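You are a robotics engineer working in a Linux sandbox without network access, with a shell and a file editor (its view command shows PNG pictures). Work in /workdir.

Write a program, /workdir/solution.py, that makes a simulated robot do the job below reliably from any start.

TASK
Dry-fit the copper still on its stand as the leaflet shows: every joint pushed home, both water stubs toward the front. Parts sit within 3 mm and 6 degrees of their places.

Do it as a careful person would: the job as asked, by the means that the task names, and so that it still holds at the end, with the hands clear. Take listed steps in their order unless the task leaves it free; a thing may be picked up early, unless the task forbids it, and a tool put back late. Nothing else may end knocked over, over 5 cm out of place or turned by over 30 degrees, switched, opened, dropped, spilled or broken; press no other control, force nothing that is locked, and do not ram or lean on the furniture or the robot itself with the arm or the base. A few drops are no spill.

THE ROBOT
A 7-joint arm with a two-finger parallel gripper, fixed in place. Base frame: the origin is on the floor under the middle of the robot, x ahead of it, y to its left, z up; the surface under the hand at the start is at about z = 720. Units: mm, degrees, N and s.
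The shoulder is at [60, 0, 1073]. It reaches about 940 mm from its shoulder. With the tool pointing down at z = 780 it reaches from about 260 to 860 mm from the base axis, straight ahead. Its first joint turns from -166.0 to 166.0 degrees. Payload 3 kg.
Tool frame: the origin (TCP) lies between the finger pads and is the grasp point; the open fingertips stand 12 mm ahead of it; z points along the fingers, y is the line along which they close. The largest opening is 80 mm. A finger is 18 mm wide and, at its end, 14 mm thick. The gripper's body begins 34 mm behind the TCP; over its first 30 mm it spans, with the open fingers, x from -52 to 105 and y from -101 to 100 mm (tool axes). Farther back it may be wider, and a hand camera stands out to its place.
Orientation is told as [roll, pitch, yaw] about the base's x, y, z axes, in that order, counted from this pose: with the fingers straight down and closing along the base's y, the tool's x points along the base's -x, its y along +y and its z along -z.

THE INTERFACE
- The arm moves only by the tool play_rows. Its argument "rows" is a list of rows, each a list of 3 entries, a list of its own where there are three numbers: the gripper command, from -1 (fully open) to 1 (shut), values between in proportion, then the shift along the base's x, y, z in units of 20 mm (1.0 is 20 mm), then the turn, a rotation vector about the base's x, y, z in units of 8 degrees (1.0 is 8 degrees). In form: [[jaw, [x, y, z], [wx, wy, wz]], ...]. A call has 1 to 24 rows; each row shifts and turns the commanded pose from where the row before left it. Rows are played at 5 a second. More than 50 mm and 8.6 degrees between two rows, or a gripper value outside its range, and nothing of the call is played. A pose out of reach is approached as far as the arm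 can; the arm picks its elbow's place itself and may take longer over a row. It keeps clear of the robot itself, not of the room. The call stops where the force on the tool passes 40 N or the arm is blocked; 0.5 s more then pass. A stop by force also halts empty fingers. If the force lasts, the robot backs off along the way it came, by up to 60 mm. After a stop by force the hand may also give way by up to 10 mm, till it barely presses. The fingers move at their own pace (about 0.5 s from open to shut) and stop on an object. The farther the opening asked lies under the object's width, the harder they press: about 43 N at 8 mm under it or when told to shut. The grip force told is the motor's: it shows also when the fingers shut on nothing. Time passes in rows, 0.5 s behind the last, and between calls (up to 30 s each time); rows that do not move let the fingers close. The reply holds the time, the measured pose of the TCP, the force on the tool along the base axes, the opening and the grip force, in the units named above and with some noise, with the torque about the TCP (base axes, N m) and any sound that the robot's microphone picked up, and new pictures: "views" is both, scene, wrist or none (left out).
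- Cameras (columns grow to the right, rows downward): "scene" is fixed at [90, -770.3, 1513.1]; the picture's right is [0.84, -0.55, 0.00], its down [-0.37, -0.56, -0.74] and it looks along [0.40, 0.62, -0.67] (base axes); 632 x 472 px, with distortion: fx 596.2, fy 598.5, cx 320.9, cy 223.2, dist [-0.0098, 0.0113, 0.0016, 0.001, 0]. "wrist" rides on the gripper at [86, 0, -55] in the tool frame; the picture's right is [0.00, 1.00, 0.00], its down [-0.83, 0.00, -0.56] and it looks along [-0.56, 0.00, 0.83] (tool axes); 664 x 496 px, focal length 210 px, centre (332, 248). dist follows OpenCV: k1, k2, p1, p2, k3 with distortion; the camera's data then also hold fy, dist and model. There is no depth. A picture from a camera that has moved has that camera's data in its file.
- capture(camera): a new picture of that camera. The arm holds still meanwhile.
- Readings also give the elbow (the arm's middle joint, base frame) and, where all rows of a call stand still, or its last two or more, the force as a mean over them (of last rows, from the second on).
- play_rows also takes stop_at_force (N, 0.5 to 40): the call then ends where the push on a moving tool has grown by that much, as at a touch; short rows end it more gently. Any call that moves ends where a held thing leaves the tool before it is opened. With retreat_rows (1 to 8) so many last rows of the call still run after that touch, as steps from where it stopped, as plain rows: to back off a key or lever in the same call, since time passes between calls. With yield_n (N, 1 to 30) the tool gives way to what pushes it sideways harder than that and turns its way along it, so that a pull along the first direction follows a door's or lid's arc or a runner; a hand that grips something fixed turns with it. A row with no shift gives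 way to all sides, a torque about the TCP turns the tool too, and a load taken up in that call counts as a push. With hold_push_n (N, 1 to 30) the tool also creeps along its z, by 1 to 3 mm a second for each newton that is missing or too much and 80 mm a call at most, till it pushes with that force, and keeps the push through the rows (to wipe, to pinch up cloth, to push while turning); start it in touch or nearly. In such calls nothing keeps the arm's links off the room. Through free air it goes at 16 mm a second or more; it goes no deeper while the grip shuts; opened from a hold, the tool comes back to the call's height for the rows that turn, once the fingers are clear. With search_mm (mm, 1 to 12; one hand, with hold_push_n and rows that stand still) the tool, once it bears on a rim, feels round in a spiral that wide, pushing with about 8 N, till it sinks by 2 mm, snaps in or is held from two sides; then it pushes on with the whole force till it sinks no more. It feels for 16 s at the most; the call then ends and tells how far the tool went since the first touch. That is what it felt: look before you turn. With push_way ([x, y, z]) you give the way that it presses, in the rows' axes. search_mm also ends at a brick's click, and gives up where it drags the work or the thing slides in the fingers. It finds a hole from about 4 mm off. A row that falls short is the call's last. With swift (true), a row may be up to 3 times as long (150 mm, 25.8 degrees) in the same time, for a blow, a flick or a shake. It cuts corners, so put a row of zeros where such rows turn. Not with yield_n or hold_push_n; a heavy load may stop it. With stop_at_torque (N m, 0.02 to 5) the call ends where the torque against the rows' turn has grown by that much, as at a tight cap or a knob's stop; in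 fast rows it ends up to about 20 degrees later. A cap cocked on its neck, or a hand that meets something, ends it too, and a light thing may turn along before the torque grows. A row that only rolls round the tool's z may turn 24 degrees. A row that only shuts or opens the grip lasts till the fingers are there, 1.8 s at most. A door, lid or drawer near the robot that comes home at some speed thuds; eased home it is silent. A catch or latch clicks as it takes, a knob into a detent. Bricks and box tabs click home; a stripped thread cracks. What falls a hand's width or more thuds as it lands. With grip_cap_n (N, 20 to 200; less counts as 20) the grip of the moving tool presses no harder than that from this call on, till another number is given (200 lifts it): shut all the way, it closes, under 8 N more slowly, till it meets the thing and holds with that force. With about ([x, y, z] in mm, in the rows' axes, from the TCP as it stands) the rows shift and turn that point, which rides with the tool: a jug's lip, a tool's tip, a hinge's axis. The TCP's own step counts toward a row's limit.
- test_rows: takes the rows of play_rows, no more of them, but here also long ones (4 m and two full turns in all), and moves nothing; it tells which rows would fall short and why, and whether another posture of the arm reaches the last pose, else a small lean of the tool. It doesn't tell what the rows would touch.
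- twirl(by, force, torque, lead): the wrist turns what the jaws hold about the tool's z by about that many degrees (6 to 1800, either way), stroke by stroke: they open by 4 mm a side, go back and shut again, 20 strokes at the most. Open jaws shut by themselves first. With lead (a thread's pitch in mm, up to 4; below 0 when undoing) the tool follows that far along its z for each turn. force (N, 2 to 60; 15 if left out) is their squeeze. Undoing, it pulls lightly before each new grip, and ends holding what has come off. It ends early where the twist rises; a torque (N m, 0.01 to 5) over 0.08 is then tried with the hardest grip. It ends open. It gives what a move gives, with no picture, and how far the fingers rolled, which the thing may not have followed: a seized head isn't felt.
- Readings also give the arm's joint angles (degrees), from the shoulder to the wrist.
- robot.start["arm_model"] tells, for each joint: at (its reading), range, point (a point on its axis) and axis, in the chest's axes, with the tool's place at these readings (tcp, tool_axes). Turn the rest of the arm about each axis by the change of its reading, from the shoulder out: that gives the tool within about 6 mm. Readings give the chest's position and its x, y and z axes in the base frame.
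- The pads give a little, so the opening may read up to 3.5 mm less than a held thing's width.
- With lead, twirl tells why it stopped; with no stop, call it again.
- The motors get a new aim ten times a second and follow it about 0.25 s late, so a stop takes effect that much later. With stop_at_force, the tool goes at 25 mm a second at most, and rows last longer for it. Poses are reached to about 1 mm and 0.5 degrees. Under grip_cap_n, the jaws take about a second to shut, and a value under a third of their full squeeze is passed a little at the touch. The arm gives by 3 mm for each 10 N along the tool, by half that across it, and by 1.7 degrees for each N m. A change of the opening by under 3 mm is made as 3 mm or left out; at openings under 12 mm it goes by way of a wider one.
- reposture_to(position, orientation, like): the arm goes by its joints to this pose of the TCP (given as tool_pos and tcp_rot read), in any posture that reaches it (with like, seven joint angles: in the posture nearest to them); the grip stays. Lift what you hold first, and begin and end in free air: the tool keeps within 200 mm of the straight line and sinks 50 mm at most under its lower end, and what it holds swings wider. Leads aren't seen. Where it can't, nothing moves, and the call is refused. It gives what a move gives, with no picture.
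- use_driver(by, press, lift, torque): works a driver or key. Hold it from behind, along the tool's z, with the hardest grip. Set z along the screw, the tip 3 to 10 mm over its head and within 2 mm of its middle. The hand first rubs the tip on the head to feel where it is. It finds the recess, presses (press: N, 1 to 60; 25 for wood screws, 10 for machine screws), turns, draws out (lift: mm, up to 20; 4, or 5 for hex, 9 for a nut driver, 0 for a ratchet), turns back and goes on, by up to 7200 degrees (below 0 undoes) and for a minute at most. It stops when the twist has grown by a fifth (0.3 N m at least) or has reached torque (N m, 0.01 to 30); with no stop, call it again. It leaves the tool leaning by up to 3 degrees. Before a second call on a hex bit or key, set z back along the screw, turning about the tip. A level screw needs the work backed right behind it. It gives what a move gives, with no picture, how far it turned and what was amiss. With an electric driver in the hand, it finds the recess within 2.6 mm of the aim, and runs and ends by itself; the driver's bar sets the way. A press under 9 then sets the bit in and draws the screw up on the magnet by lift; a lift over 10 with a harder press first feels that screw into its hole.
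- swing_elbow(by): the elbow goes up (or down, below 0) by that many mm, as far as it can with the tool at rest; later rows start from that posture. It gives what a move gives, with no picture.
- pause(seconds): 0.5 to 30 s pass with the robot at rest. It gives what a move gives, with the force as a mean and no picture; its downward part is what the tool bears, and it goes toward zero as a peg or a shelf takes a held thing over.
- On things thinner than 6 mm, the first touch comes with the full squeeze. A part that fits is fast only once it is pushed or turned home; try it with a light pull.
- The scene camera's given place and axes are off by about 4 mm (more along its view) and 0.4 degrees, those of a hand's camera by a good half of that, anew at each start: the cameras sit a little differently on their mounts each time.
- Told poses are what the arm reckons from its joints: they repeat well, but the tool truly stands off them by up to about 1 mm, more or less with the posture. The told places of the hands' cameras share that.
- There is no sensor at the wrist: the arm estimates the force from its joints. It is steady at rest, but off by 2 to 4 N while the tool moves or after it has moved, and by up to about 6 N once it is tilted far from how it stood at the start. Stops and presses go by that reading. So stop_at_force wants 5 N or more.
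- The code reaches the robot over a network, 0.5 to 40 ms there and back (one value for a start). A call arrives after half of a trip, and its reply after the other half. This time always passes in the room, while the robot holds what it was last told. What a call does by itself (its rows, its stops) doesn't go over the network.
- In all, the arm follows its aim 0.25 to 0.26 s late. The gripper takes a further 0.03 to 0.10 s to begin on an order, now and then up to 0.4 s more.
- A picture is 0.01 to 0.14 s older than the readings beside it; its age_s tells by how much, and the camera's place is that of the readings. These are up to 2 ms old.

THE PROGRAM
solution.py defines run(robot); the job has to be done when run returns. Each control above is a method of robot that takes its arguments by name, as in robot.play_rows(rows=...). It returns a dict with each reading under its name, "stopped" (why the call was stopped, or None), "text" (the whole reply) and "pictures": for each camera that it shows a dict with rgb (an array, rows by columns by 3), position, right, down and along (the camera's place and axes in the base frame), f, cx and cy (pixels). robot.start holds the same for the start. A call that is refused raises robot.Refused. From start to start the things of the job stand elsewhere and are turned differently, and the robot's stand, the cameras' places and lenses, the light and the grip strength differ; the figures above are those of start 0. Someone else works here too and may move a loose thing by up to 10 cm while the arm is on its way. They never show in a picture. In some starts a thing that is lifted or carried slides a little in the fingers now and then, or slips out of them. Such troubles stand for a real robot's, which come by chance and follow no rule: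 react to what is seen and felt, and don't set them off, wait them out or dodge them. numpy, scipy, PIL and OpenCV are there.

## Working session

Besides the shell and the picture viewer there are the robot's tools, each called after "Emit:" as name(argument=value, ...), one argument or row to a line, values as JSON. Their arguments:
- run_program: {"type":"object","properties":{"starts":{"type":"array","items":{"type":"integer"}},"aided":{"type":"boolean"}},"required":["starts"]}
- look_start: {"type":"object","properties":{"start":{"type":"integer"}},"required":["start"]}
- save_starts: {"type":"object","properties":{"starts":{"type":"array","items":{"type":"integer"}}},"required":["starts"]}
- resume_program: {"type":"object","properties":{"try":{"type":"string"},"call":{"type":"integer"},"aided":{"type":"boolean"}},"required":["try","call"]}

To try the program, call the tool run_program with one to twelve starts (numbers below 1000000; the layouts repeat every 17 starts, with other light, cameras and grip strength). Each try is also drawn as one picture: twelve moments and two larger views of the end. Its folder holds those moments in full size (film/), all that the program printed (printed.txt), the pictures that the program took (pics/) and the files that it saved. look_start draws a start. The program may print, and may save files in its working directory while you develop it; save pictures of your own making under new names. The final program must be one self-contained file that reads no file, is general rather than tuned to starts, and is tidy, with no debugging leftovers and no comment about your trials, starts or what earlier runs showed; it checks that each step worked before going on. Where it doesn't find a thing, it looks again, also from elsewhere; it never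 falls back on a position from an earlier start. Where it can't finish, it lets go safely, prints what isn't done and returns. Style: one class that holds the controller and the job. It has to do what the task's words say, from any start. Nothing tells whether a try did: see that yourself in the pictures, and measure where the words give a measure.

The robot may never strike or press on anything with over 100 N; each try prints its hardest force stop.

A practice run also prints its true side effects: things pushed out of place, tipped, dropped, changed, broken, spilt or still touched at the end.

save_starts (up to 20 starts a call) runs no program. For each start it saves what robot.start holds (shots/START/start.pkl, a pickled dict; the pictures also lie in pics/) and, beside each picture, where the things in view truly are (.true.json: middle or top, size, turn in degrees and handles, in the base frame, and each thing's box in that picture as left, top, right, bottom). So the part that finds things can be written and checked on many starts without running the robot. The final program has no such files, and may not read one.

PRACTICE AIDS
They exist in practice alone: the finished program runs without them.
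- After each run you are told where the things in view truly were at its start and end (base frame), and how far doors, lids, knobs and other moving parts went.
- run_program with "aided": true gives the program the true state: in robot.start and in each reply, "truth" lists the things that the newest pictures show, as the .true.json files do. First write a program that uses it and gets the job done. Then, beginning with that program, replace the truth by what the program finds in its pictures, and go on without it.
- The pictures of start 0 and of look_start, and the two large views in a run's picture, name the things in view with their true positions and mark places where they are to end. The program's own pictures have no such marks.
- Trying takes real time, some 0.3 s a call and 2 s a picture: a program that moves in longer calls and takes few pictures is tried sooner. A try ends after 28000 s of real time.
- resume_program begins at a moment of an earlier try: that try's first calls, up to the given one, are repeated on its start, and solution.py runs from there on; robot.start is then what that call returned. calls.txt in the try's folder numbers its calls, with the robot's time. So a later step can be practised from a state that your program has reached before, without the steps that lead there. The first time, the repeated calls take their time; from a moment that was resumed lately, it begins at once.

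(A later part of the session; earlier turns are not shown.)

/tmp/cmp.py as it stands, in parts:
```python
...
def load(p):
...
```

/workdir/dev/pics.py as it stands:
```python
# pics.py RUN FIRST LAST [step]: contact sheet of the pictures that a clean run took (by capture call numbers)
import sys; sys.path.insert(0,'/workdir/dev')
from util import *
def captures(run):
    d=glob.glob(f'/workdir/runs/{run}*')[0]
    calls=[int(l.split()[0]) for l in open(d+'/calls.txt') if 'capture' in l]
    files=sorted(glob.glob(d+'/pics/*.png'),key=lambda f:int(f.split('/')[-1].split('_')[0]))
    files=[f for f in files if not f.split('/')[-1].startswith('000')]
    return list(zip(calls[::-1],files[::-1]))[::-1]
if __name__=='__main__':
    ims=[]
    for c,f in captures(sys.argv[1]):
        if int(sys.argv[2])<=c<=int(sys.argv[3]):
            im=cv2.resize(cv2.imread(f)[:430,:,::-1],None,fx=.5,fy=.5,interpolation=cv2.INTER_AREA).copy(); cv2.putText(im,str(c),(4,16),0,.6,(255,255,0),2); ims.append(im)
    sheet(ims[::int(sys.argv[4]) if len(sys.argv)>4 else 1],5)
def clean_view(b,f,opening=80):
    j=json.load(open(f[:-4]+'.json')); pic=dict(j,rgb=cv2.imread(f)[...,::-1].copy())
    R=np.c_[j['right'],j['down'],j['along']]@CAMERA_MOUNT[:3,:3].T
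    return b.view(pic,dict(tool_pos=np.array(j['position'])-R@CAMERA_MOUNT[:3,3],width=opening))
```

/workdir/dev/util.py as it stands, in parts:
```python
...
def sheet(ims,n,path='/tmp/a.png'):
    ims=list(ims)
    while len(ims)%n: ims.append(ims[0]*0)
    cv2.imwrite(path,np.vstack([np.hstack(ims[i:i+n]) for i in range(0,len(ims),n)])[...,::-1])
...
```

```bash
cd /workdir; sed -n 545,606p solution.py; sed -n 1550,1666p solution.py; sed -n 1798,2126p solution.py
```

```text
    def tool(self):
        return self.pose_of(self.reading["tool_pos"], self.reading["tcp_rot"])

    @property
    def joints(self):
        return np.array(self.reading["joint angles"], float)

    def play(self, poses, rest=0, **options):
        """Moves through the poses, one a row. Tells whether the move ran to its end."""
        poses = list(poses)
        poses += [poses[-1] if poses else self.aim] * rest
        for first in range(0, len(poses), 24):
            batch = [self.pose_of(*self.told(pose)) for pose in [self.aim] + poses[first:first + 24]]
            steps = [difference(a, b) for a, b in zip(batch, batch[1:])]
            rows = [[1 - self.opening / 40, (step / 20).tolist(), (spin / 8).tolist()] for step, spin in steps]
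            self.reading = self.robot.play_rows(rows=rows, **options)
            self.aim = batch[-1]
            if self.reading["stopped"]:
                self.aim = self.aim_after_stop(batch)
            if self.held and not self.is_holding():
                raise Setback(f"the {self.held.kind} slipped out of the fingers")
            if self.reading["stopped"]:
                return False
        return True

    def is_holding(self):
        return self.reading["width"] > self.held.width / 2

    def aim_after_stop(self, batch):
        """The commanded pose after a stop: on the rows' line after a touch, else where the tool is."""
        if "row's line" not in self.reading["stopped"]:
            return self.tool
        poses = self.line(*batch, spacing=0.1)
        return min(poses, key=lambda pose: norm(pose[:3, 3] - self.reading["tool_pos"]))

    def paced(self, poses, pace):
        """Rows along a chain of poses: at most `pace` mm each, with a gentle start and end."""
        poses = [self.aim] + list(poses)
        steps = [difference(a, b) for a, b in zip(poses, poses[1:])]
        clock = np.cumsum([0] + [max(norm(step) / pace, norm(spin) / 7.5, 1e-6) for step, spin in steps])
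        count = int(clock[-1] + (2 if pace > 12 and clock[-1] > 0.4 else 1))
        share = np.minimum(1, np.minimum(np.arange(1, count + 1), np.arange(count, 0, -1)) / (2 if pace > 12 else 1))
        marks = np.interp(np.cumsum(share) / share.sum() * clock[-1], clock, range(len(poses)))
        index = np.minimum(marks.astype(int), len(poses) - 2)
        return [between(poses[i], poses[i + 1], mark - i) for i, mark in zip(index, marks)]

    def glide(self, *poses, pace=25, rest=0):
        """Moves along straight lines through free air."""
        if not self.play(self.paced(poses, pace), rest):
            raise Setback(self.reading["stopped"])

    def settle(self, pose, within=0.6):
        """Moves to a pose in free air and takes out what the arm stays off it."""
        self.glide(pose, pace=15, rest=1)
        for _ in range(3):
            step, spin = difference(self.tool, pose)
            if norm(step) < within and norm(spin) < within:
                break
            self.play([moved(self.aim, step, spin)], rest=1)
            if norm(step) > 1.3 or norm(spin) > 0.7:
                self.aim = pose

    def probe(self, *poses, force, pace=0.8):
        """Feels its way along poses; tells whether it got there without meeting that much force."""
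        return self.play(self.paced(poses, pace), rest=1, stop_at_force=force)

    def has_room(self, poses, opening, cloud):
        """Whether the hand can go through these poses without touching anything."""
        hand = np.concatenate([HAND_BOXES, self.finger_boxes(opening)])
        passed = self.follow(self.joints, self.line(self.tool, *poses))
        return (all(self.gap(pose, hand, cloud) > 0 for pose in poses)
                and passed is not None and self.arm_gap(passed, cloud).min() > 0)

    def grip(self, part, plan):
        """Measures a part from close by and shuts the fingers on it."""
        part.pose, hold = plan.pose, plan.hold
        self.opening = hold.opening
        self.tried.append(plan.pick.corners[1])
        self.travel(plan.pick.joints)
        grip = inv(part.pose) @ plan.pick.corners[1]
        views = self.look_across(self.surface(part))
        part.doubted = self.measure(part, views) < SEEN
        for other in self.parts:
            if other is not part and not other.placed and not other.renewed and self.is_gone(other, views):
                other.doubted = True
        if any(other.doubted for other in self.parts):
            raise Setback("a part is no longer where it was")
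        cloud, sweep = self.obstacles(without=[part]), self.finger_boxes(hold.opening, hold.width)
        shifted = [shift(along * Z) @ grip for along in (-1, 1, -2, 2)]
        grip = max([grip] + [other for other in shifted if self.clears_part(part.kind, other, hold)],
                   key=lambda grip: min(1.2, self.gap(part.pose @ grip, sweep, cloud)))
        tool = part.pose @ grip
        if not self.has_room([tool @ shift(-30 * Z), tool], hold.opening, cloud):
            raise Setback(f"no room for the hand at the {part.kind}")
        self.settle(tool @ shift(-30 * Z))
        part.doubted = True
        if not self.probe(tool, force=8, pace=5):
            raise Setback(f"the fingers met something on the way to the {part.kind}")
        self.settle(tool)
        self.set_fingers(0)
        if abs(self.reading["width"] - hold.width) > 3.5 or self.reading["width"] < 1:
            raise Setback(f"the fingers did not shut well on the {part.kind}")
        step, spin = difference(np.eye(4), inv(self.tool) @ tool)
        part.in_hand = moved(np.eye(4), step * (1, 0, 1), spin * Y) @ inv(grip)
        part.look = Record(pose=part.in_hand, quality=0.55)
        self.held, part.width, part.doubted = part, self.reading["width"], False
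        part.opening, self.tried = hold.opening, self.tried[:-1]

    def pick(self, part, plan):
        """Grips a part, notes how it looks in the hand and lifts it."""
        self.grip(part, plan)
        views = [self.snap()]
        self.follow_slide(views, least=2)
        part.look = self.fit_in_hand(part.in_hand, views, (0.5, 0.3, 0.5, 0.5, 0.5, 0.5))
        self.glide(shift(LIFTS.get(part.kind, 35) * Z) @ self.aim, pace=8)
        self.edge_away()

    def let_go(self):
        """Opens the fingers and draws the hand back."""
        part, self.held = self.held, None
        part.pose = self.tool @ part.in_hand
        self.set_fingers(part.opening)
        self.glide(self.aim @ shift(-HOVER * Z), pace=12)

    def swing(self, goal, lift=1.5):
        """Lifts the held part a little and turns it about its own origin to the goal's bearing."""
        part = self.held
        start = self.aim @ part.in_hand
        goal = shift((start[2, 3] - goal[2, 3]) * Z) @ goal
        arc = [shift(lift * Z) @ between(start, goal, share) for share in np.linspace(0, 1, 12)]
        self.glide(*arc @ inv(part.in_hand), pace=8)

    def twist(self, part, degrees):
        """Turns a loose standing part about its own axis, if the hand can."""
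        goal = part.pose @ turn(Z, degrees)
        plan = self.plan_nudge(part, goal)
        if plan:
            self.grip(part, plan)
            self.swing(shift(part.pose[:3, 3] - goal[:3, 3]) @ goal)
            self.probe(shift(-2 * Z) @ self.aim, force=6)
            self.let_go()

    def shove(self, part):
        """Pushes a part that the hand cannot grip to where there is more room."""
        way, part.doubted, self.upset = self.plan_shove(part), True, True
        if not way:
            raise Setback(f"no way to get at the {part.kind}")
        _, start, end = way.corners
        self.opening = 0
        self.tried.append(start)
        self.travel(way.joints)
        if self.probe(start, force=8, pace=5):
            self.probe(end, force=8, pace=4)
        self.glide(self.aim @ shift(-HOVER * Z), pace=12)
        part.pose = shift(end[:3, 3] - start[:3, 3]) @ part.pose

    def set_down(self, rests):
        """Puts the held part on a free place of the board, resting in one of these ways or else as it hangs."""
        part, cloud = self.held, self.obstacles()
        hold = Record(pose=inv(part.in_hand), width=part.width, opening=part.opening)
        hanging = inv(self.kit) @ self.tool @ part.in_hand
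        for rest, above in [*product(rests, (0, 6)), *product([hanging], (6, 20, 45))]:
            for seat in self.free_seats(part, rest, above)[:25]:
                ways = self.ways_to_place(seat, hold, self.spins(part.kind, seat.pose), cloud)
                for way in sorted(ways.values(), key=lambda way: way.cost)[:3]:
                    self.work_out(way, cloud)
                    if np.isfinite(way.cost) and self.route(way.joints, cloud) is not None:
                        self.travel(way.joints)
                        self.follow_slide([self.snap()])
                        tool = way.corners[1] @ inv(hold.pose) @ inv(part.in_hand)
                        self.settle(shift(25 * Z) @ tool)
                        self.probe(shift(-(6 + above) * Z) @ tool, force=6, pace=2)
                        self.let_go()
                        part.pose, part.doubted = self.steadied(part.kind, part.pose), rest is hanging
                        return
        raise Setback(f"no place to put the {part.kind} down")

    # ---------------------------------------------------------------- making the joints

    def carry(self, plan):
        """Takes the held part to just before its seat, with a halt above it to see whether the part has slid."""
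        goal, in_hand, cloud = plan.place.joints, self.held.in_hand, self.obstacles()
        (above,), (ok,) = self.solve(goal, shift(25 * plan.seat.out[2] * Z) @ self.tool_at(goal))
        self.travel(above if ok and self.all_gap(above, cloud) >= min(12, self.all_gap(goal, cloud)) else goal)
        self.follow_slide([self.snap()], least=4)
        stand_off = self.tool_at(goal) @ in_hand @ inv(self.held.in_hand)
        if not self.is_free([stand_off], 0, cloud):
            raise Setback(f"the {self.held.kind} has to be gripped anew")
        self.glide(stand_off, pace=15)

    def place(self, index, plan):
        """Carries the held part to its seat and makes the joint; looks anew after each miss."""
        start, finish, attempts = self.method(index)
        self.tried.append(plan.place.corners[1])
        self.carry(plan)
        stand_off = self.aim
        for attempt in range(attempts):
            seat, tool = self.line_up(index, plan.spin, attempt)
            entered = start(seat, tool, attempt)
            if entered is not None:
                self.fitted[index], self.held.placed = self.held, True
                finish(seat, entered)
                self.let_go()
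                return
            self.glide(shift(10 * seat.out) @ self.aim, stand_off, pace=5)
        raise Setback(f"the {self.held.kind} did not find its joint")

    def reseat(self, index):
        """Grips a part that is already in its place again, turns it to the front and pushes it home."""
        part, seat = self.fitted[index], self.seat(index)
        goal = seat.pose if seat.keyed or index == BOILER else spun_like(seat.pose, part.pose)
        plan = self.plan_nudge(part, goal) or self.plan_nudge(part, goal := between(part.pose, goal, 0.5))
        if not plan:
            raise Setback(f"no way to grip the {part.kind} again")
        self.grip(part, plan)
        if index not in WATER_STUBS:
            self.swing(goal)
        self.method(index)[1](seat, goal @ inv(part.in_hand))
        self.let_go()

    # ---------------------------------------------------------------- keeping track of the parts

    def survey(self):
        """Finds the kit and all its parts, and the camera's true place on the hand."""
        self.parts, self.opening = [], 80.0
        self.glide(shift(max(1, 1090 - self.tool[2, 3]) * Z) @ self.tool, pace=40)
        self.find_kit(look_round=self.tries[SURVEY] > 1)
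        guess, views = self.kit[:3, 3], self.overview()
        quality = self.calibrate(views)
        if quality < (CLEAR if self.tries[SURVEY] < 4 else SEEN):
            self.mount, self.false_lead = CAMERA_MOUNT, guess
            raise Setback("the stand was not found")
        self.find_parts(views, KIT)
        self.calibrate_closely(views)
        self.done.add(SURVEY)
        for part in self.parts:
            part.doubted = part.score < SURE
        if self.missing() or any(part.doubted for part in self.parts):
            self.take_stock(views)

    def calibrate_closely(self, views):
        """Fits the camera's place on the hand and the socket's place from four sides."""
        top, back = apply(self.kit, SOCKET_AT + 75 * Z), bearing(self.kit[:3, 1])
        close = [self.look_from(self.viewpoints(top, 130, back + way, slant, (off, 30)))
                 for way, slant, off in ((80, 35, 35), (0, 60, 25), (0, 10, 45), (-80, 35, 35))]
        kit, quality = self.fit(SOCKET, self.kit, views + close, (5, 5, 5, 0.02, 0.02, 0.02),
                                self.kit @ shift(SOCKET_AT), (8, *CLOSE_BLURS), self.scenery()[1:], calibrate=True)
        if quality < SEEN:
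            raise Setback("the stand's socket was not found")
        self.clutter = apply(kit @ inv(self.kit), self.clutter)
        for part in self.parts:
            part.pose = kit @ inv(self.kit) @ part.pose
        self.kit = kit

    def missing(self):
        return list((Counter(KIT) - Counter(part.kind for part in self.parts)).elements())

    def look_round(self, point, distance, slant):
        """Pictures of a place from three sides."""
        back = bearing(self.kit[:3, 1]) + 15 * (sum(self.tries.values()) % 3 - 1)
        return [self.look_from(self.viewpoints(point, distance, back + way, slant)) for way in (-60, 0, 60)]

    def follow_stand(self, views):
        """Takes over the new place of the stand, and of what it carries, if it has been pushed aside."""
        stand, quality = self.fit(STAND, self.stand, views, (10, 10, 0.01, 0.02, 0.02, 4), None, (8, *CLOSE_BLURS),
                                  self.scenery()[1:])
        before, after = (apply(pose, [BOILER_AT, SOCKET_AT]) for pose in (self.stand, stand))
        if quality > SEEN and (norm(after - before, axis=1) > (3, 1.5)).any():
            for part in self.fitted.values():
                part.pose = stand @ inv(self.stand) @ part.pose
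            self.stand_on_board = inv(self.kit) @ stand

    def is_lost(self, index, part, views):
        """Whether a fitted part has left its seat; what the overview seems to show is checked from close by."""
        return part.doubted or self.is_gone(part, views, 520) and self.inspect(
            index, part, self.look_round(self.surface(part).mean(0), 170, 55)) < SEEN

    def take_stock(self, views=None):
        """Looks over the table, forgets what is no longer in its place and searches for it."""
        views = views or self.overview(swing=20 * (sum(self.tries.values()) % 3 - 1))
        self.follow_stand(views)
        gone = [part for part in self.parts if not part.placed and (part.doubted or self.is_gone(part, views, 520))]
        for index, part in sorted(self.fitted.items(), reverse=True):
            if not any(index in STEPS[other].bases for other in self.fitted) and self.is_lost(index, part, views):
                gone.append(self.fitted.pop(index))
                self.done -= {index, CHECK}
        self.parts = [part for part in self.parts if not any(part is other for other in gone)]
        known, wanted = len(self.parts), self.missing()
        guesses = self.find_parts(views, wanted)
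        unsure = [part for part in guesses if part.score < SURE]
        if unsure or self.missing():
            for part in (unsure + [part for part in gone if part.kind in self.missing()])[:3]:
                views = views + self.look_round(np.r_[self.surface(part).mean(0)[:2], self.kit[2, 3]], 250, 25)
            self.parts = self.parts[:known]
            self.find_parts(views, wanted, self.upset)
        for part in self.parts[known:]:
            part.renewed = any(norm(part.pose[:3, 3] - other.pose[:3, 3]) < 10 for other in gone)

    # ---------------------------------------------------------------- the job

    def seat(self, index):
        """Where a step's part belongs, by the parts that carry it as they really stand."""
        step = STEPS[index]
        bases = [self.fitted[base] for base in step.bases]
        base = bases[0].pose if bases else self.stand
        if index in THREADED:
            base = aligning(Z, base[:3, 2], base[:3, 3]) @ shift(base[:3, 3] - self.stand[:3, 3]) @ self.stand
        pose = base @ step.place
        if index == SWAN_NECK:
            riser = self.top(bases[0])
            heading = turn(Z, bearing(apply(self.stand, SOCKET_AT) - riser))
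            pose = shift(riser - step.gates[0] * Z) @ heading @ shift(SWAN_ENDS[1])
        elif len(bases) > 1:
            pose = shift(pose[:3, 2] * (self.top(bases[1])[2] - step.gates[1] - pose[2, 3])) @ pose
        out = pose[:3, 2] * (1 if pose[2, 2] > -0.5 else -1)
        return Record(index=index, kind=step.kind, bases=bases, pose=pose, out=out, gates=step.gates,
                      keyed=step.kind == "tee")

    @staticmethod
    def mouth(seat):
        """Points round the rims that a part meets first on the way to its seat."""
        points = apply(seat.pose, SHAPES[seat.kind].points)
        along = points @ seat.out
        return points[along < along.min() + 0.5] + seat.gates[0] * seat.out

    def choose(self, seat):
        """The loose part that rests most nearly as it has to sit."""
        def misfit(part):
            rise = abs(part.pose[2, 2]) if part.kind in REVERSIBLE else part.pose[2, 2]
            return abs(rise - seat.pose[2, 2]) + norm(part.pose[:3, 3] - seat.pose[:3, 3]) / 5000

        loose = [part for part in self.parts if part.kind == seat.kind and not part.placed]
        if not loose:
            raise Setback(f"no {seat.kind} was found")
        return min(loose, key=misfit)

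    @staticmethod
    def rests(seat):
        """The ways to set a seat's part down from which it can be brought to the seat, the best first."""
        rise, lying = seat.pose[2, 2], ON_ITS_SIDE.get(seat.kind, [LYING])
        return lying if seat.kind == "pipe" or abs(rise) < 0.5 else [UPRIGHT if rise > 0 else UPSIDE_DOWN, *lying]

    def bring(self, index):
        """Picks a step's part up and fits it; where no one grip does both, it is put down on the way."""
        seat = self.seat(index)
        part = self.choose(seat)
        plan = self.plan(part, [seat])
        if plan and seat.keyed and plan.spin and abs(part.pose[2, 2]) > 0.9:
            self.twist(part, -wrap(plan.spin))
            plan = self.plan(part, [seat])
        if plan:
            self.pick(part, plan)
            self.place(index, plan)
            return
        for rest in [*self.rests(seat), (inv(self.kit) @ part.pose)]:
            if plan := self.plan(part, self.free_seats(part, rest)[:12:5], makeshift=True):
                self.pick(part, plan)
                self.set_down([rest])
                return
        self.shove(part)
        self.take_stock()

    def inspect(self, index, part, views):
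        """Fits a part at its seat, or caught on the rim before it; tells how well it is seen there."""
        seat = self.seat(index)
        home = spun_like(seat.pose, part.pose)
        rim = 0 if index == LOWER_TEE else seat.gates[-1]
        pose, quality = self.best_turned(part.kind, part.pose, views, self.scenery(part),
                                         lambda start: self.fit_placed(part, start, views))
        starts = [(home, False, 0.02), (shift(rim * seat.out) @ home, False, 0.05),
                  (shift(rim / 2 * seat.out) @ home, True, 0.07)]
        if quality < SEEN and seat.keyed:
            starts += [(start @ turn(Z, spin), False, 0.05) for start, *_ in starts[:2] for spin in range(30, 360, 30)]
        fits = [(pose, quality)]
        for start, askew, handicap in starts:
            pose, quality = self.fit_placed(part, start, views, askew)
            fits.append((pose, quality - handicap))
        pose, quality = max(fits, key=lambda fit: fit[1])
        if quality > SEEN:
            part.pose = pose
        return quality

    def is_home(self, index):
        """Whether a part, as last measured, is on its seat and points the right way."""
        part, seat = self.fitted[index], self.seat(index)
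        ends = SWAN_ENDS if index == SWAN_NECK else np.zeros((1, 3))
        along = (apply(part.pose, ends) - seat.pose[:3, 3]) @ seat.out
        askew = abs(wrap(bearing(part.pose[:3, 2 if index in WATER_STUBS else 0]) - bearing(-self.stand[:3, 1])))
        return along.max() < 2.4 and norm(part.pose[:3, 3] - seat.pose[:3, 3]) < 5 and askew <= FACING.get(index, 180)

    def verify(self, index, views):
        """Measures a part that has been fitted; the step is done if it is home or will not get any nearer."""
        part = self.fitted[index]
        for base in self.seat(index).bases if index in THREADED + WATER_STUBS else ():
            self.measure(base, views)
        if self.inspect(index, part, views) < SEEN or index == BOILER:
            views = self.look_round(self.surface(part).mean(0), 170, 55)
            part.doubted = self.inspect(index, part, views) < SEEN
        if part.doubted:
            raise Setback(f"the {part.kind} is not on its seat")
        if index == BOILER:
            self.find_seam(part, views)
        part.home = self.is_home(index)
        part.misses += not part.home
        if part.home or part.misses > (7 if index == BOILER else 3):
            self.done.add(index)
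            self.tried = []

    def do_step(self, index):
        if index in self.fitted and index not in (BOILER, *THREADED, *WATER_STUBS):
            self.fitted.pop(index).placed = False
        if index in self.fitted:
            self.reseat(index)
        else:
            self.bring(index)
        if index in self.fitted:
            self.verify(index, self.look_across(self.surface(self.fitted[index])))

    def check_still(self):
        """Looks the whole still over, and reopens the steps of water stubs that have shifted."""
        back = bearing(self.kit[:3, 1])
        views = [self.look_from(self.viewpoints(apply(self.kit, (95, -25, height)), 160, back + way, 55))
                 for way, height in ((60, 120), (60, 250), (-10, 250), (-10, 120))]
        if any(self.is_gone(part, views) for part in self.parts):
            raise Setback("a part has left its seat")
        self.done.add(CHECK)
        for index in WATER_STUBS:
            self.done.remove(index)
            self.verify(index, views)
            if index not in self.done:
                self.done.discard(CHECK)

    def recover(self, index):
        """Frees the hand after a setback and finds out how things stand."""
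        part, bumped = self.held, self.reading["stopped"]
        self.upset |= bool(part or bumped)
        if part and self.is_holding() and not part.placed:
            self.set_down(self.rests(self.seat(index)))
        else:
            if part:
                self.held, part.pose, part.doubted = None, self.tool @ part.in_hand, True
                if not part.placed:
                    part.pose = shift((self.kit[2, 3] - self.surface(part)[:, 2].min()) * Z) @ part.pose
            self.set_fingers(self.reading["width"] + 20)
            cloud = self.obstacles(without=[other for other in self.parts if other is part])
            for retreat in (shift(-HOVER * self.aim[:3, 2]), shift(HOVER * Z)):
                if self.is_free([retreat @ self.aim], 10, cloud):
                    self.glide(retreat @ self.aim, pace=12)
        for part in self.parts:
            if part.doubted and 0 <= index < CHECK and part.kind == STEPS[index].kind:
                self.look_on_seat(index, part)
        if index == CHECK or bumped or self.missing() or any(part.doubted for part in self.parts):
            self.take_stock()

    def look_on_seat(self, index, part):
        """Finds out whether a part that was lost over its seat has come to rest there."""
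        seat = self.seat(index)
        if part is self.fitted.get(index) or (not part.placed and index not in self.fitted and norm(
                np.cross(part.pose[:3, 3] - seat.pose[:3, 3], seat.out)) < 15):
            part.pose = spun_like(seat.pose, part.pose)
            views = self.look_round(self.surface(part).mean(0), 170, 55)
            if self.inspect(index, part, views) > SEEN + 0.1:
                self.fitted[index], part.placed, part.doubted = part, True, False
                self.verify(index, views)

    def next_step(self):
        return min(set(range(SURVEY, CHECK + 1)) - self.done, default=None)

    def build(self):
        """Does the steps in their order, each until it is seen to be done."""
        trouble = None
        while (index := self.next_step()) is not None and self.tries[index] < ATTEMPTS:
            self.tries[index] += 1
            try:
                if trouble and index != SURVEY:
                    self.recover(index)
                elif index == SURVEY:
                    self.survey()
                elif index == CHECK:
                    self.check_still()
                else:
                    self.do_step(index)
                trouble = None
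            except (Setback, ValueError, self.robot.Refused) as error:
                trouble = error
        self.leave(index)
        undone = [step.name for i, step in enumerate(STEPS) if i not in self.done or not self.fitted[i].home]
        if undone:
            print("Not done:", ", ".join(undone), f"({trouble})" if trouble else "")
        else:
            print("The still is dry-fitted.")

    def leave(self, index):
        """Puts down what the hand may still hold, and takes the hand away from the still."""
        try:
            if self.held and self.is_holding() and not self.held.placed:
                self.set_down(self.rests(self.seat(index)))
            elif self.held:
                self.let_go()
            if self.parts:
                self.look_from(self.viewpoints(apply(self.kit, (300, -90, 0)), 450, bearing(self.kit[:3, 1]), 12))
        except (Setback, self.robot.Refused) as error:
            print("The hand could not be cleared:", error)


def run(robot):
    StillBuilder(robot).build()
```

```bash
cd /workdir; ls runs/041_start239/pics | wc -l; ls runs/041_start239/pics | head; cat runs/041_start239/pics/$(ls runs/041_start239/pics | grep json | sed -n 10p); ls runs/041_start239/film
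```

```text
346
000_scene.json
000_scene.png
000_wrist.json
000_wrist.png
005_wrist.json
005_wrist.png
008_wrist.json
008_wrist.png
012_wrist.json
012_wrist.png
{"position": [547.9, 378.4, 1132.9], "right": [-0.7181, 0.6959, -0.0014], "down": [0.5881, 0.6079, 0.5335], "along": [0.3722, 0.3824, -0.8458], "f": 209.6, "cx": 332.0, "cy": 248.0, "age_s": 0.034}00_0s.png
01_51s.png
02_88s.png
03_140s.png
04_198s.png
05_274s.png
06_380s.png
07_522s.png
08_706s.png
09_874s.png
10_1023s.png
11_1151s.png
```

```bash
cd /workdir; sed -n 962,988p solution.py; cat > /tmp/audit.py <<'E'
import sys; sys.path.insert(0,'/workdir/dev')
from pics import *
for s in range(228,240):
    run=f'041_start{s}'
    t={int(l.split()[0]):float(l.split()[1]) for l in open(f'/workdir/runs/{run}/calls.txt')}
    cs=captures(run); P=[]
    for c,f in cs:
        j=json.load(open(f[:-4]+'.json')); P.append((c,np.array(j['position']),np.array(j['along'])))
    # overview = run of >=4 pictures with the camera at about the same high level
    hi=[p[1][2]>1020 and p[2][2]<-0.6 for p in P]
    eps=[];i=0
    while i<len(P):
        if hi[i]:
            k=i
            while k+1<len(P) and hi[k+1]: k+=1
            pts=np.array([p[1] for p in P[i:k+1]])
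            if k-i>=3 and np.ptp(pts[:,:2],axis=0).max()>250: eps.append((P[i][0],P[k][0],int(t[P[i][0]]),k-i+1))
            i=k+1
        else: i+=1
    print(s,len(P),int(max(t.values())),eps)
E
python3 /tmp/audit.py
```

```text
    def find_kit(self, look_round):
        """Finds the board; looks round from high up where the first pictures do not show it well."""
        pictures = list(self.robot.start["pictures"].values())
        for way in (None, 0, 60, -60, 120, -120)[look_round:]:
            if way is not None:
                self.look_from([turn(Z, way) @ shift((430, 0, 1200)) @ FINGERS_DOWN], margin=0)
                pictures += [self.robot.capture(camera=name)["pictures"][name] for name in ("wrist", "scene")]
            kit, score = self.spot_kit(pictures)
            if score > 0.15:
                self.kit = kit
                return
        raise Setback("the kit board was not found")

    def overview(self, swing=0):
        """Pictures of the table from above the tallest part, along its front and back along its rear."""
        spots = [(x, -90, 0) for x in (-450, -225, 0, 225, 450)] + [(x, 140, 0) for x in (400, 135, -135, -400)]
        side = -1 if apply(inv(self.kit), self.tool[:3, 3])[0] > 0 else 1
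        return [self.look_from(self.viewpoints(spot, 410, bearing(self.kit[:3, 1]) + swing, 12, (14, 25)))
                for spot in apply(self.kit, np.multiply(spots, (side, 1, 1)))]

    def calibrate(self, views):
        """Fits the kit's pose and the camera's place on the hand together."""
        self.kit, quality = self.fit(STAND_AND_BOARD, self.kit, views, (30, 30, 10, 0.02, 0.02, 5),
                                     blurs=(8, *CLOSE_BLURS), calibrate=True)
        return quality

    @property
228 450 1233 [(4, 48, 7, 27), (494, 581, 485, 39)]
229 501 1115 [(5, 48, 6, 27), (94, 138, 99, 27), (641, 718, 596, 39)]
230 189 1298 [(4, 31, 6, 9), (315, 337, 420, 8), (390, 452, 520, 17), (530, 543, 710, 5)]
231 212 1446 [(4, 36, 6, 11), (40, 65, 43, 9), (342, 367, 439, 9), (496, 549, 643, 13), (669, 693, 938, 9), (839, 863, 1204, 9)]
232 142 977 [(4, 29, 7, 9), (333, 385, 430, 13)]
233 153 1095 [(4, 30, 7, 9), (372, 438, 492, 15)]
234 284 1036 [(4, 38, 7, 18), (430, 498, 480, 26)]
235 160 1303 [(4, 29, 7, 9), (457, 640, 608, 17)]
236 185 1605 [(4, 30, 8, 9), (172, 197, 245, 9), (398, 453, 541, 13)]
237 178 1239 [(4, 29, 6, 9), (348, 372, 469, 9), (391, 442, 520, 13), (482, 507, 688, 9), (536, 560, 784, 9)]
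238 284 1027 [(4, 39, 6, 18), (412, 479, 462, 26)]
239 171 1151 [(4, 30, 7, 9), (82, 107, 116, 9), (146, 171, 198, 9), (460, 512, 610, 13)]
```

```bash
cd /workdir; python3 dev/pics.py 041_start239 44 200; cp /tmp/a.png /tmp/a239.png; sed -n 44,150p runs/041_start239/calls.txt | awk '{printf "%s:%s:%s ", $1,$2,substr($4,1,4)}'
```

```text
44:67.7:play 45:68.5:play 46:68.5:capt 47:69.8:play 48:71.4:repo 49:72.8:repo 50:73.5:play 51:73.5:capt 52:75.9:play 53:81.3:play 54:83.0:play 55:84.4:play 56:85.9:play 57:86.0:capt 58:87.9:play 59:87.9:capt 60:89.2:play 61:90.8:play 62:92.9:play 63:93.8:play 64:94.8:play 65:94.8:capt 66:96.3:play 67:97.8:play 68:99.7:play 69:101.2:play 70:101.2:capt 71:102.4:play 72:103.9:play 73:104.0:capt 74:105.5:play 75:107.2:play 76:108.6:play 77:109.5:play 78:111.1:play 79:112.6:play 80:115.8:play 81:116.5:play 82:116.5:capt 83:118.5:play 84:119.2:play 85:119.3:capt 86:121.3:play 87:122.0:play 88:122.0:capt 89:124.0:play 90:124.8:play 91:124.8:capt 92:126.4:play 93:128.3:repo 94:129.0:play 95:129.0:capt 96:130.8:play 97:131.5:play 98:131.5:capt 99:133.8:play 100:134.5:play 101:134.5:capt 102:136.7:play 103:137.5:play 104:137.5:capt 105:139.8:play 106:140.5:play 107:140.6:capt 108:148.5:play 109:150.2:repo 110:151.5:play 111:153.1:play 112:153.1:capt 113:155.1:play 114:155.1:capt 115:156.2:play 116:157.7:play 117:158.6:play 118:159.6:play 119:160.5:play 120:162.4:play 121:163.3:play 122:164.2:play 123:164.3:capt 124:165.8:play 125:167.1:play 126:172.5:play 127:174.6:play 128:175.5:play 129:177.0:play 130:178.6:play 131:180.7:repo 132:182.2:repo 133:183.4:play 134:184.1:play 135:184.1:capt 136:186.8:play 137:187.5:play 138:187.5:capt 139:189.2:play 140:191.8:play 141:192.9:play 142:193.6:play 143:193.7:capt 144:198.0:play 145:198.7:play 146:198.7:capt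 147:200.8:play 148:201.5:play 149:201.5:capt 150:203.5:play 
```

View /tmp/a239.png

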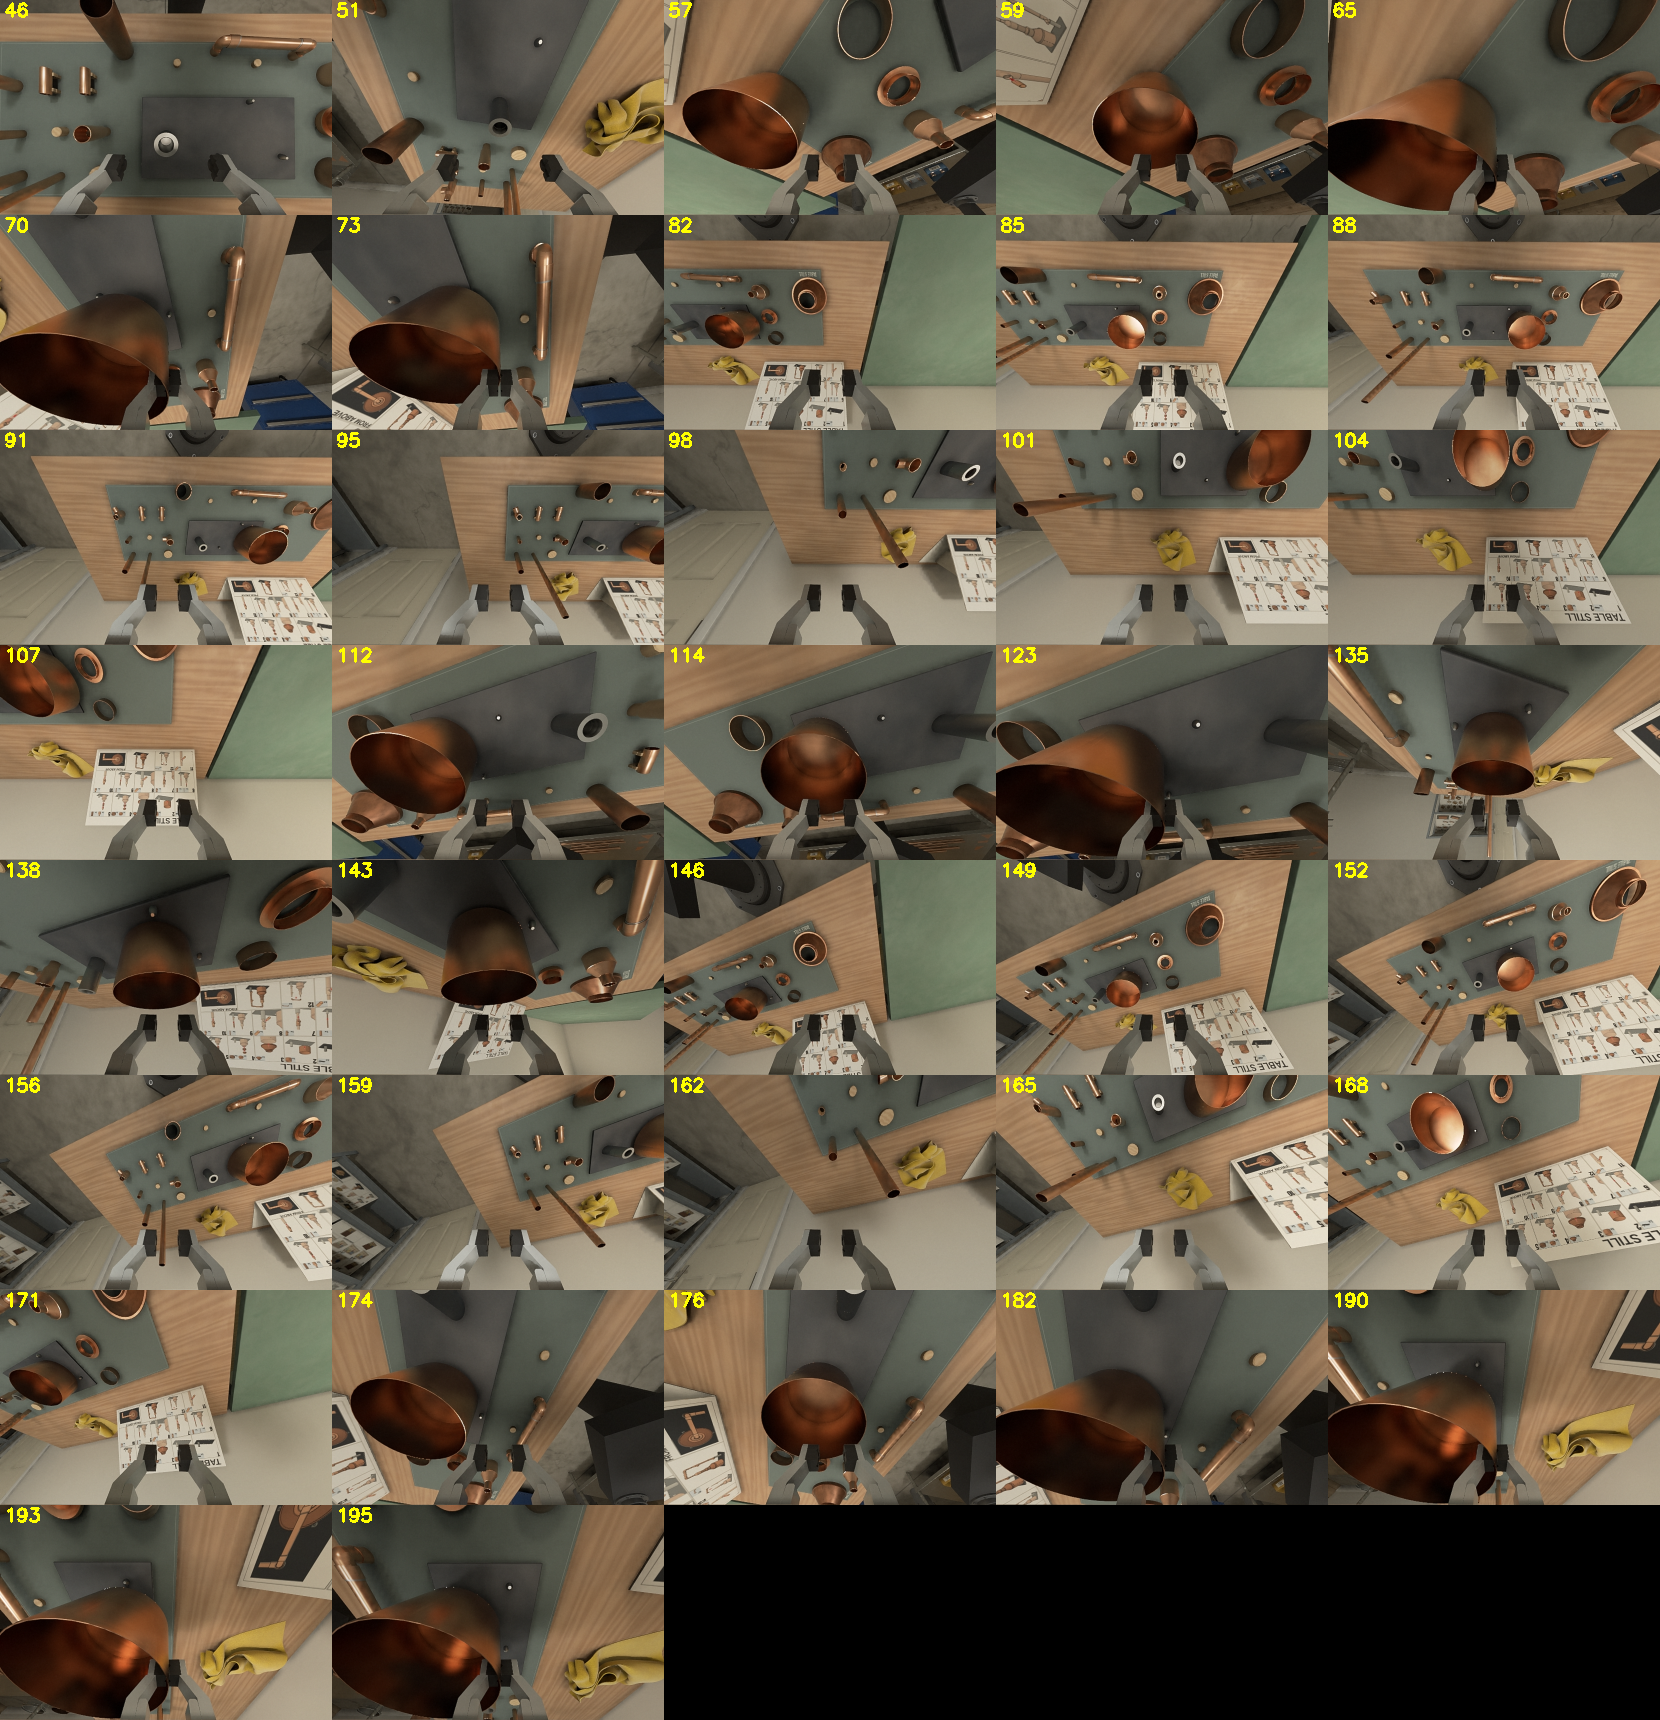

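```bash
cd /workdir; cat > /tmp/audit2.py <<'E'
import sys; sys.path.insert(0,'/workdir/dev')
from pics import *
def row(s,first):
    cs=captures(f'041_start{s}')
    keep=[];last=None
    for c,f in cs:
        p=np.array(json.load(open(f[:-4]+'.json'))['position'])
        if last is None or np.linalg.norm(p-last)>1: keep.append((c,f))
        last=p
    i=next(k for k,(c,f) in enumerate(keep) if c>=first)
    out=[]
    for c,f in keep[i-4:i]+[keep[i+2],keep[i+9]]:
        im=cv2.resize(cv2.imread(f)[:430,:,::-1],None,fx=.5,fy=.5,interpolation=cv2.INTER_AREA).copy(); cv2.putText(im,f'{s}:{c}',(4,16),0,.6,(255,255,0),2); out.append(im)
    return out
ims=[]
for s,c in [(229,94),(230,315),(231,342),(231,669),(231,839),(236,172),(237,348),(237,482),(237,536)]: ims+=row(s,c)
sheet(ims,6)
E
python3 /tmp/audit2.py; cp /tmp/a.png /tmp/b.png
```

```text
(no output)
```

View /tmp/b.png

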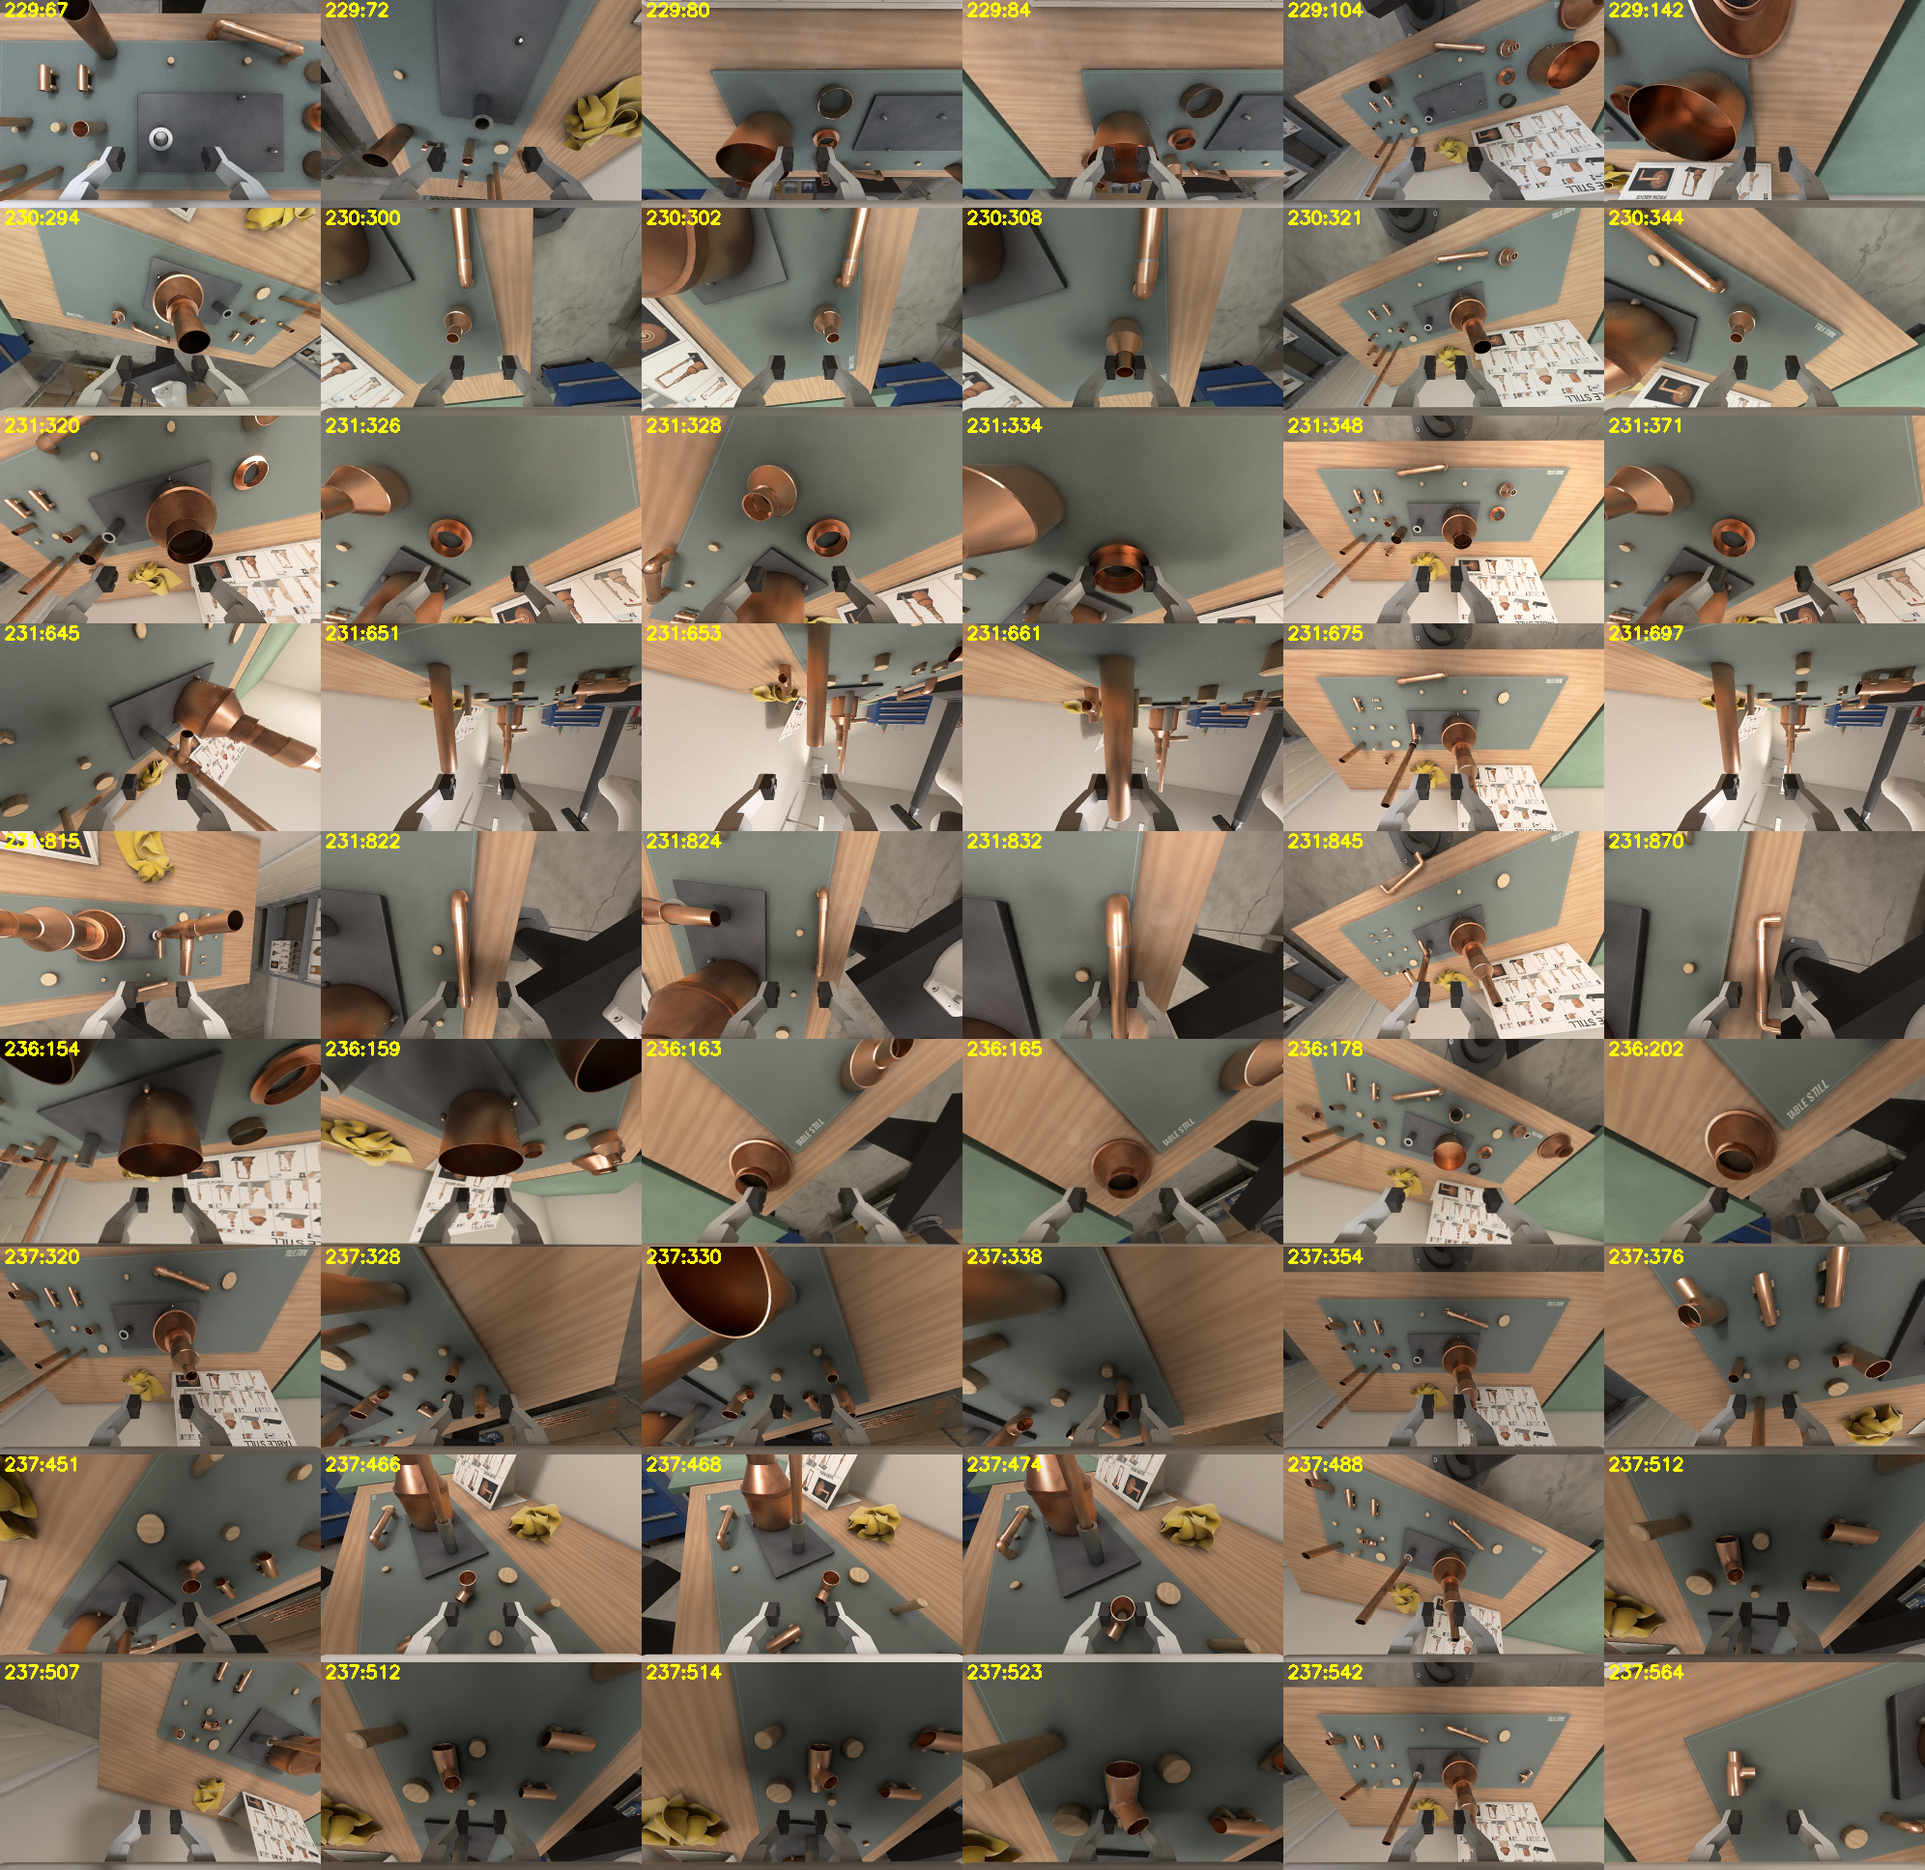

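```bash
cd /workdir; cmp solution.py runs/041_start239/solution.py && echo "identical to the tried file"; python3 -m py_compile solution.py && echo compiles; grep -n -E "^(import|from|class) |open\(|truth|pickle|imwrite|\.save|print\(" solution.py; grep -n -i -E "#.*(trial|start [0-9]|earlier run|debug|todo)" solution.py; sed -n 1,30p solution.py
```

```text
identical to the tried file
compiles
7:from collections import Counter
8:from functools import cache
9:from itertools import product
10:from types import SimpleNamespace as Record
11:from warnings import catch_warnings, simplefilter
13:import cv2
14:import numpy as np
15:from numpy.linalg import inv, norm
16:from scipy.spatial import cKDTree
17:from scipy.spatial.transform import Rotation
276:class Setback(Exception):
280:class StillBuilder:
2107:            print("Not done:", ", ".join(undone), f"({trouble})" if trouble else "")
2109:            print("The still is dry-fitted.")
2121:            print("The hand could not be cleared:", error)
"""Dry-fits the copper table still on its stand, in the order of the leaflet.

The wrist camera is calibrated on the stand, and every part is found and measured by fitting its
outline to the pictures. Grasps and paths are planned against a model of the arm and the table.
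Lengths are in mm, angles in degrees; a pose is a 4 x 4 matrix in the robot's base frame.
"""
from collections import Counter
from functools import cache
from itertools import product
from types import SimpleNamespace as Record
from warnings import catch_warnings, simplefilter

import cv2
import numpy as np
from numpy.linalg import inv, norm
from scipy.spatial import cKDTree
from scipy.spatial.transform import Rotation

X, Y, Z = np.eye(3)


def shift(vector):
    """The pose that only shifts."""
    pose = np.eye(4)
    pose[:3, 3] = vector
    return pose


def turn(axis, degrees=1.0, about=(0, 0, 0)):
    """The pose that turns by axis * degrees about a point."""
```

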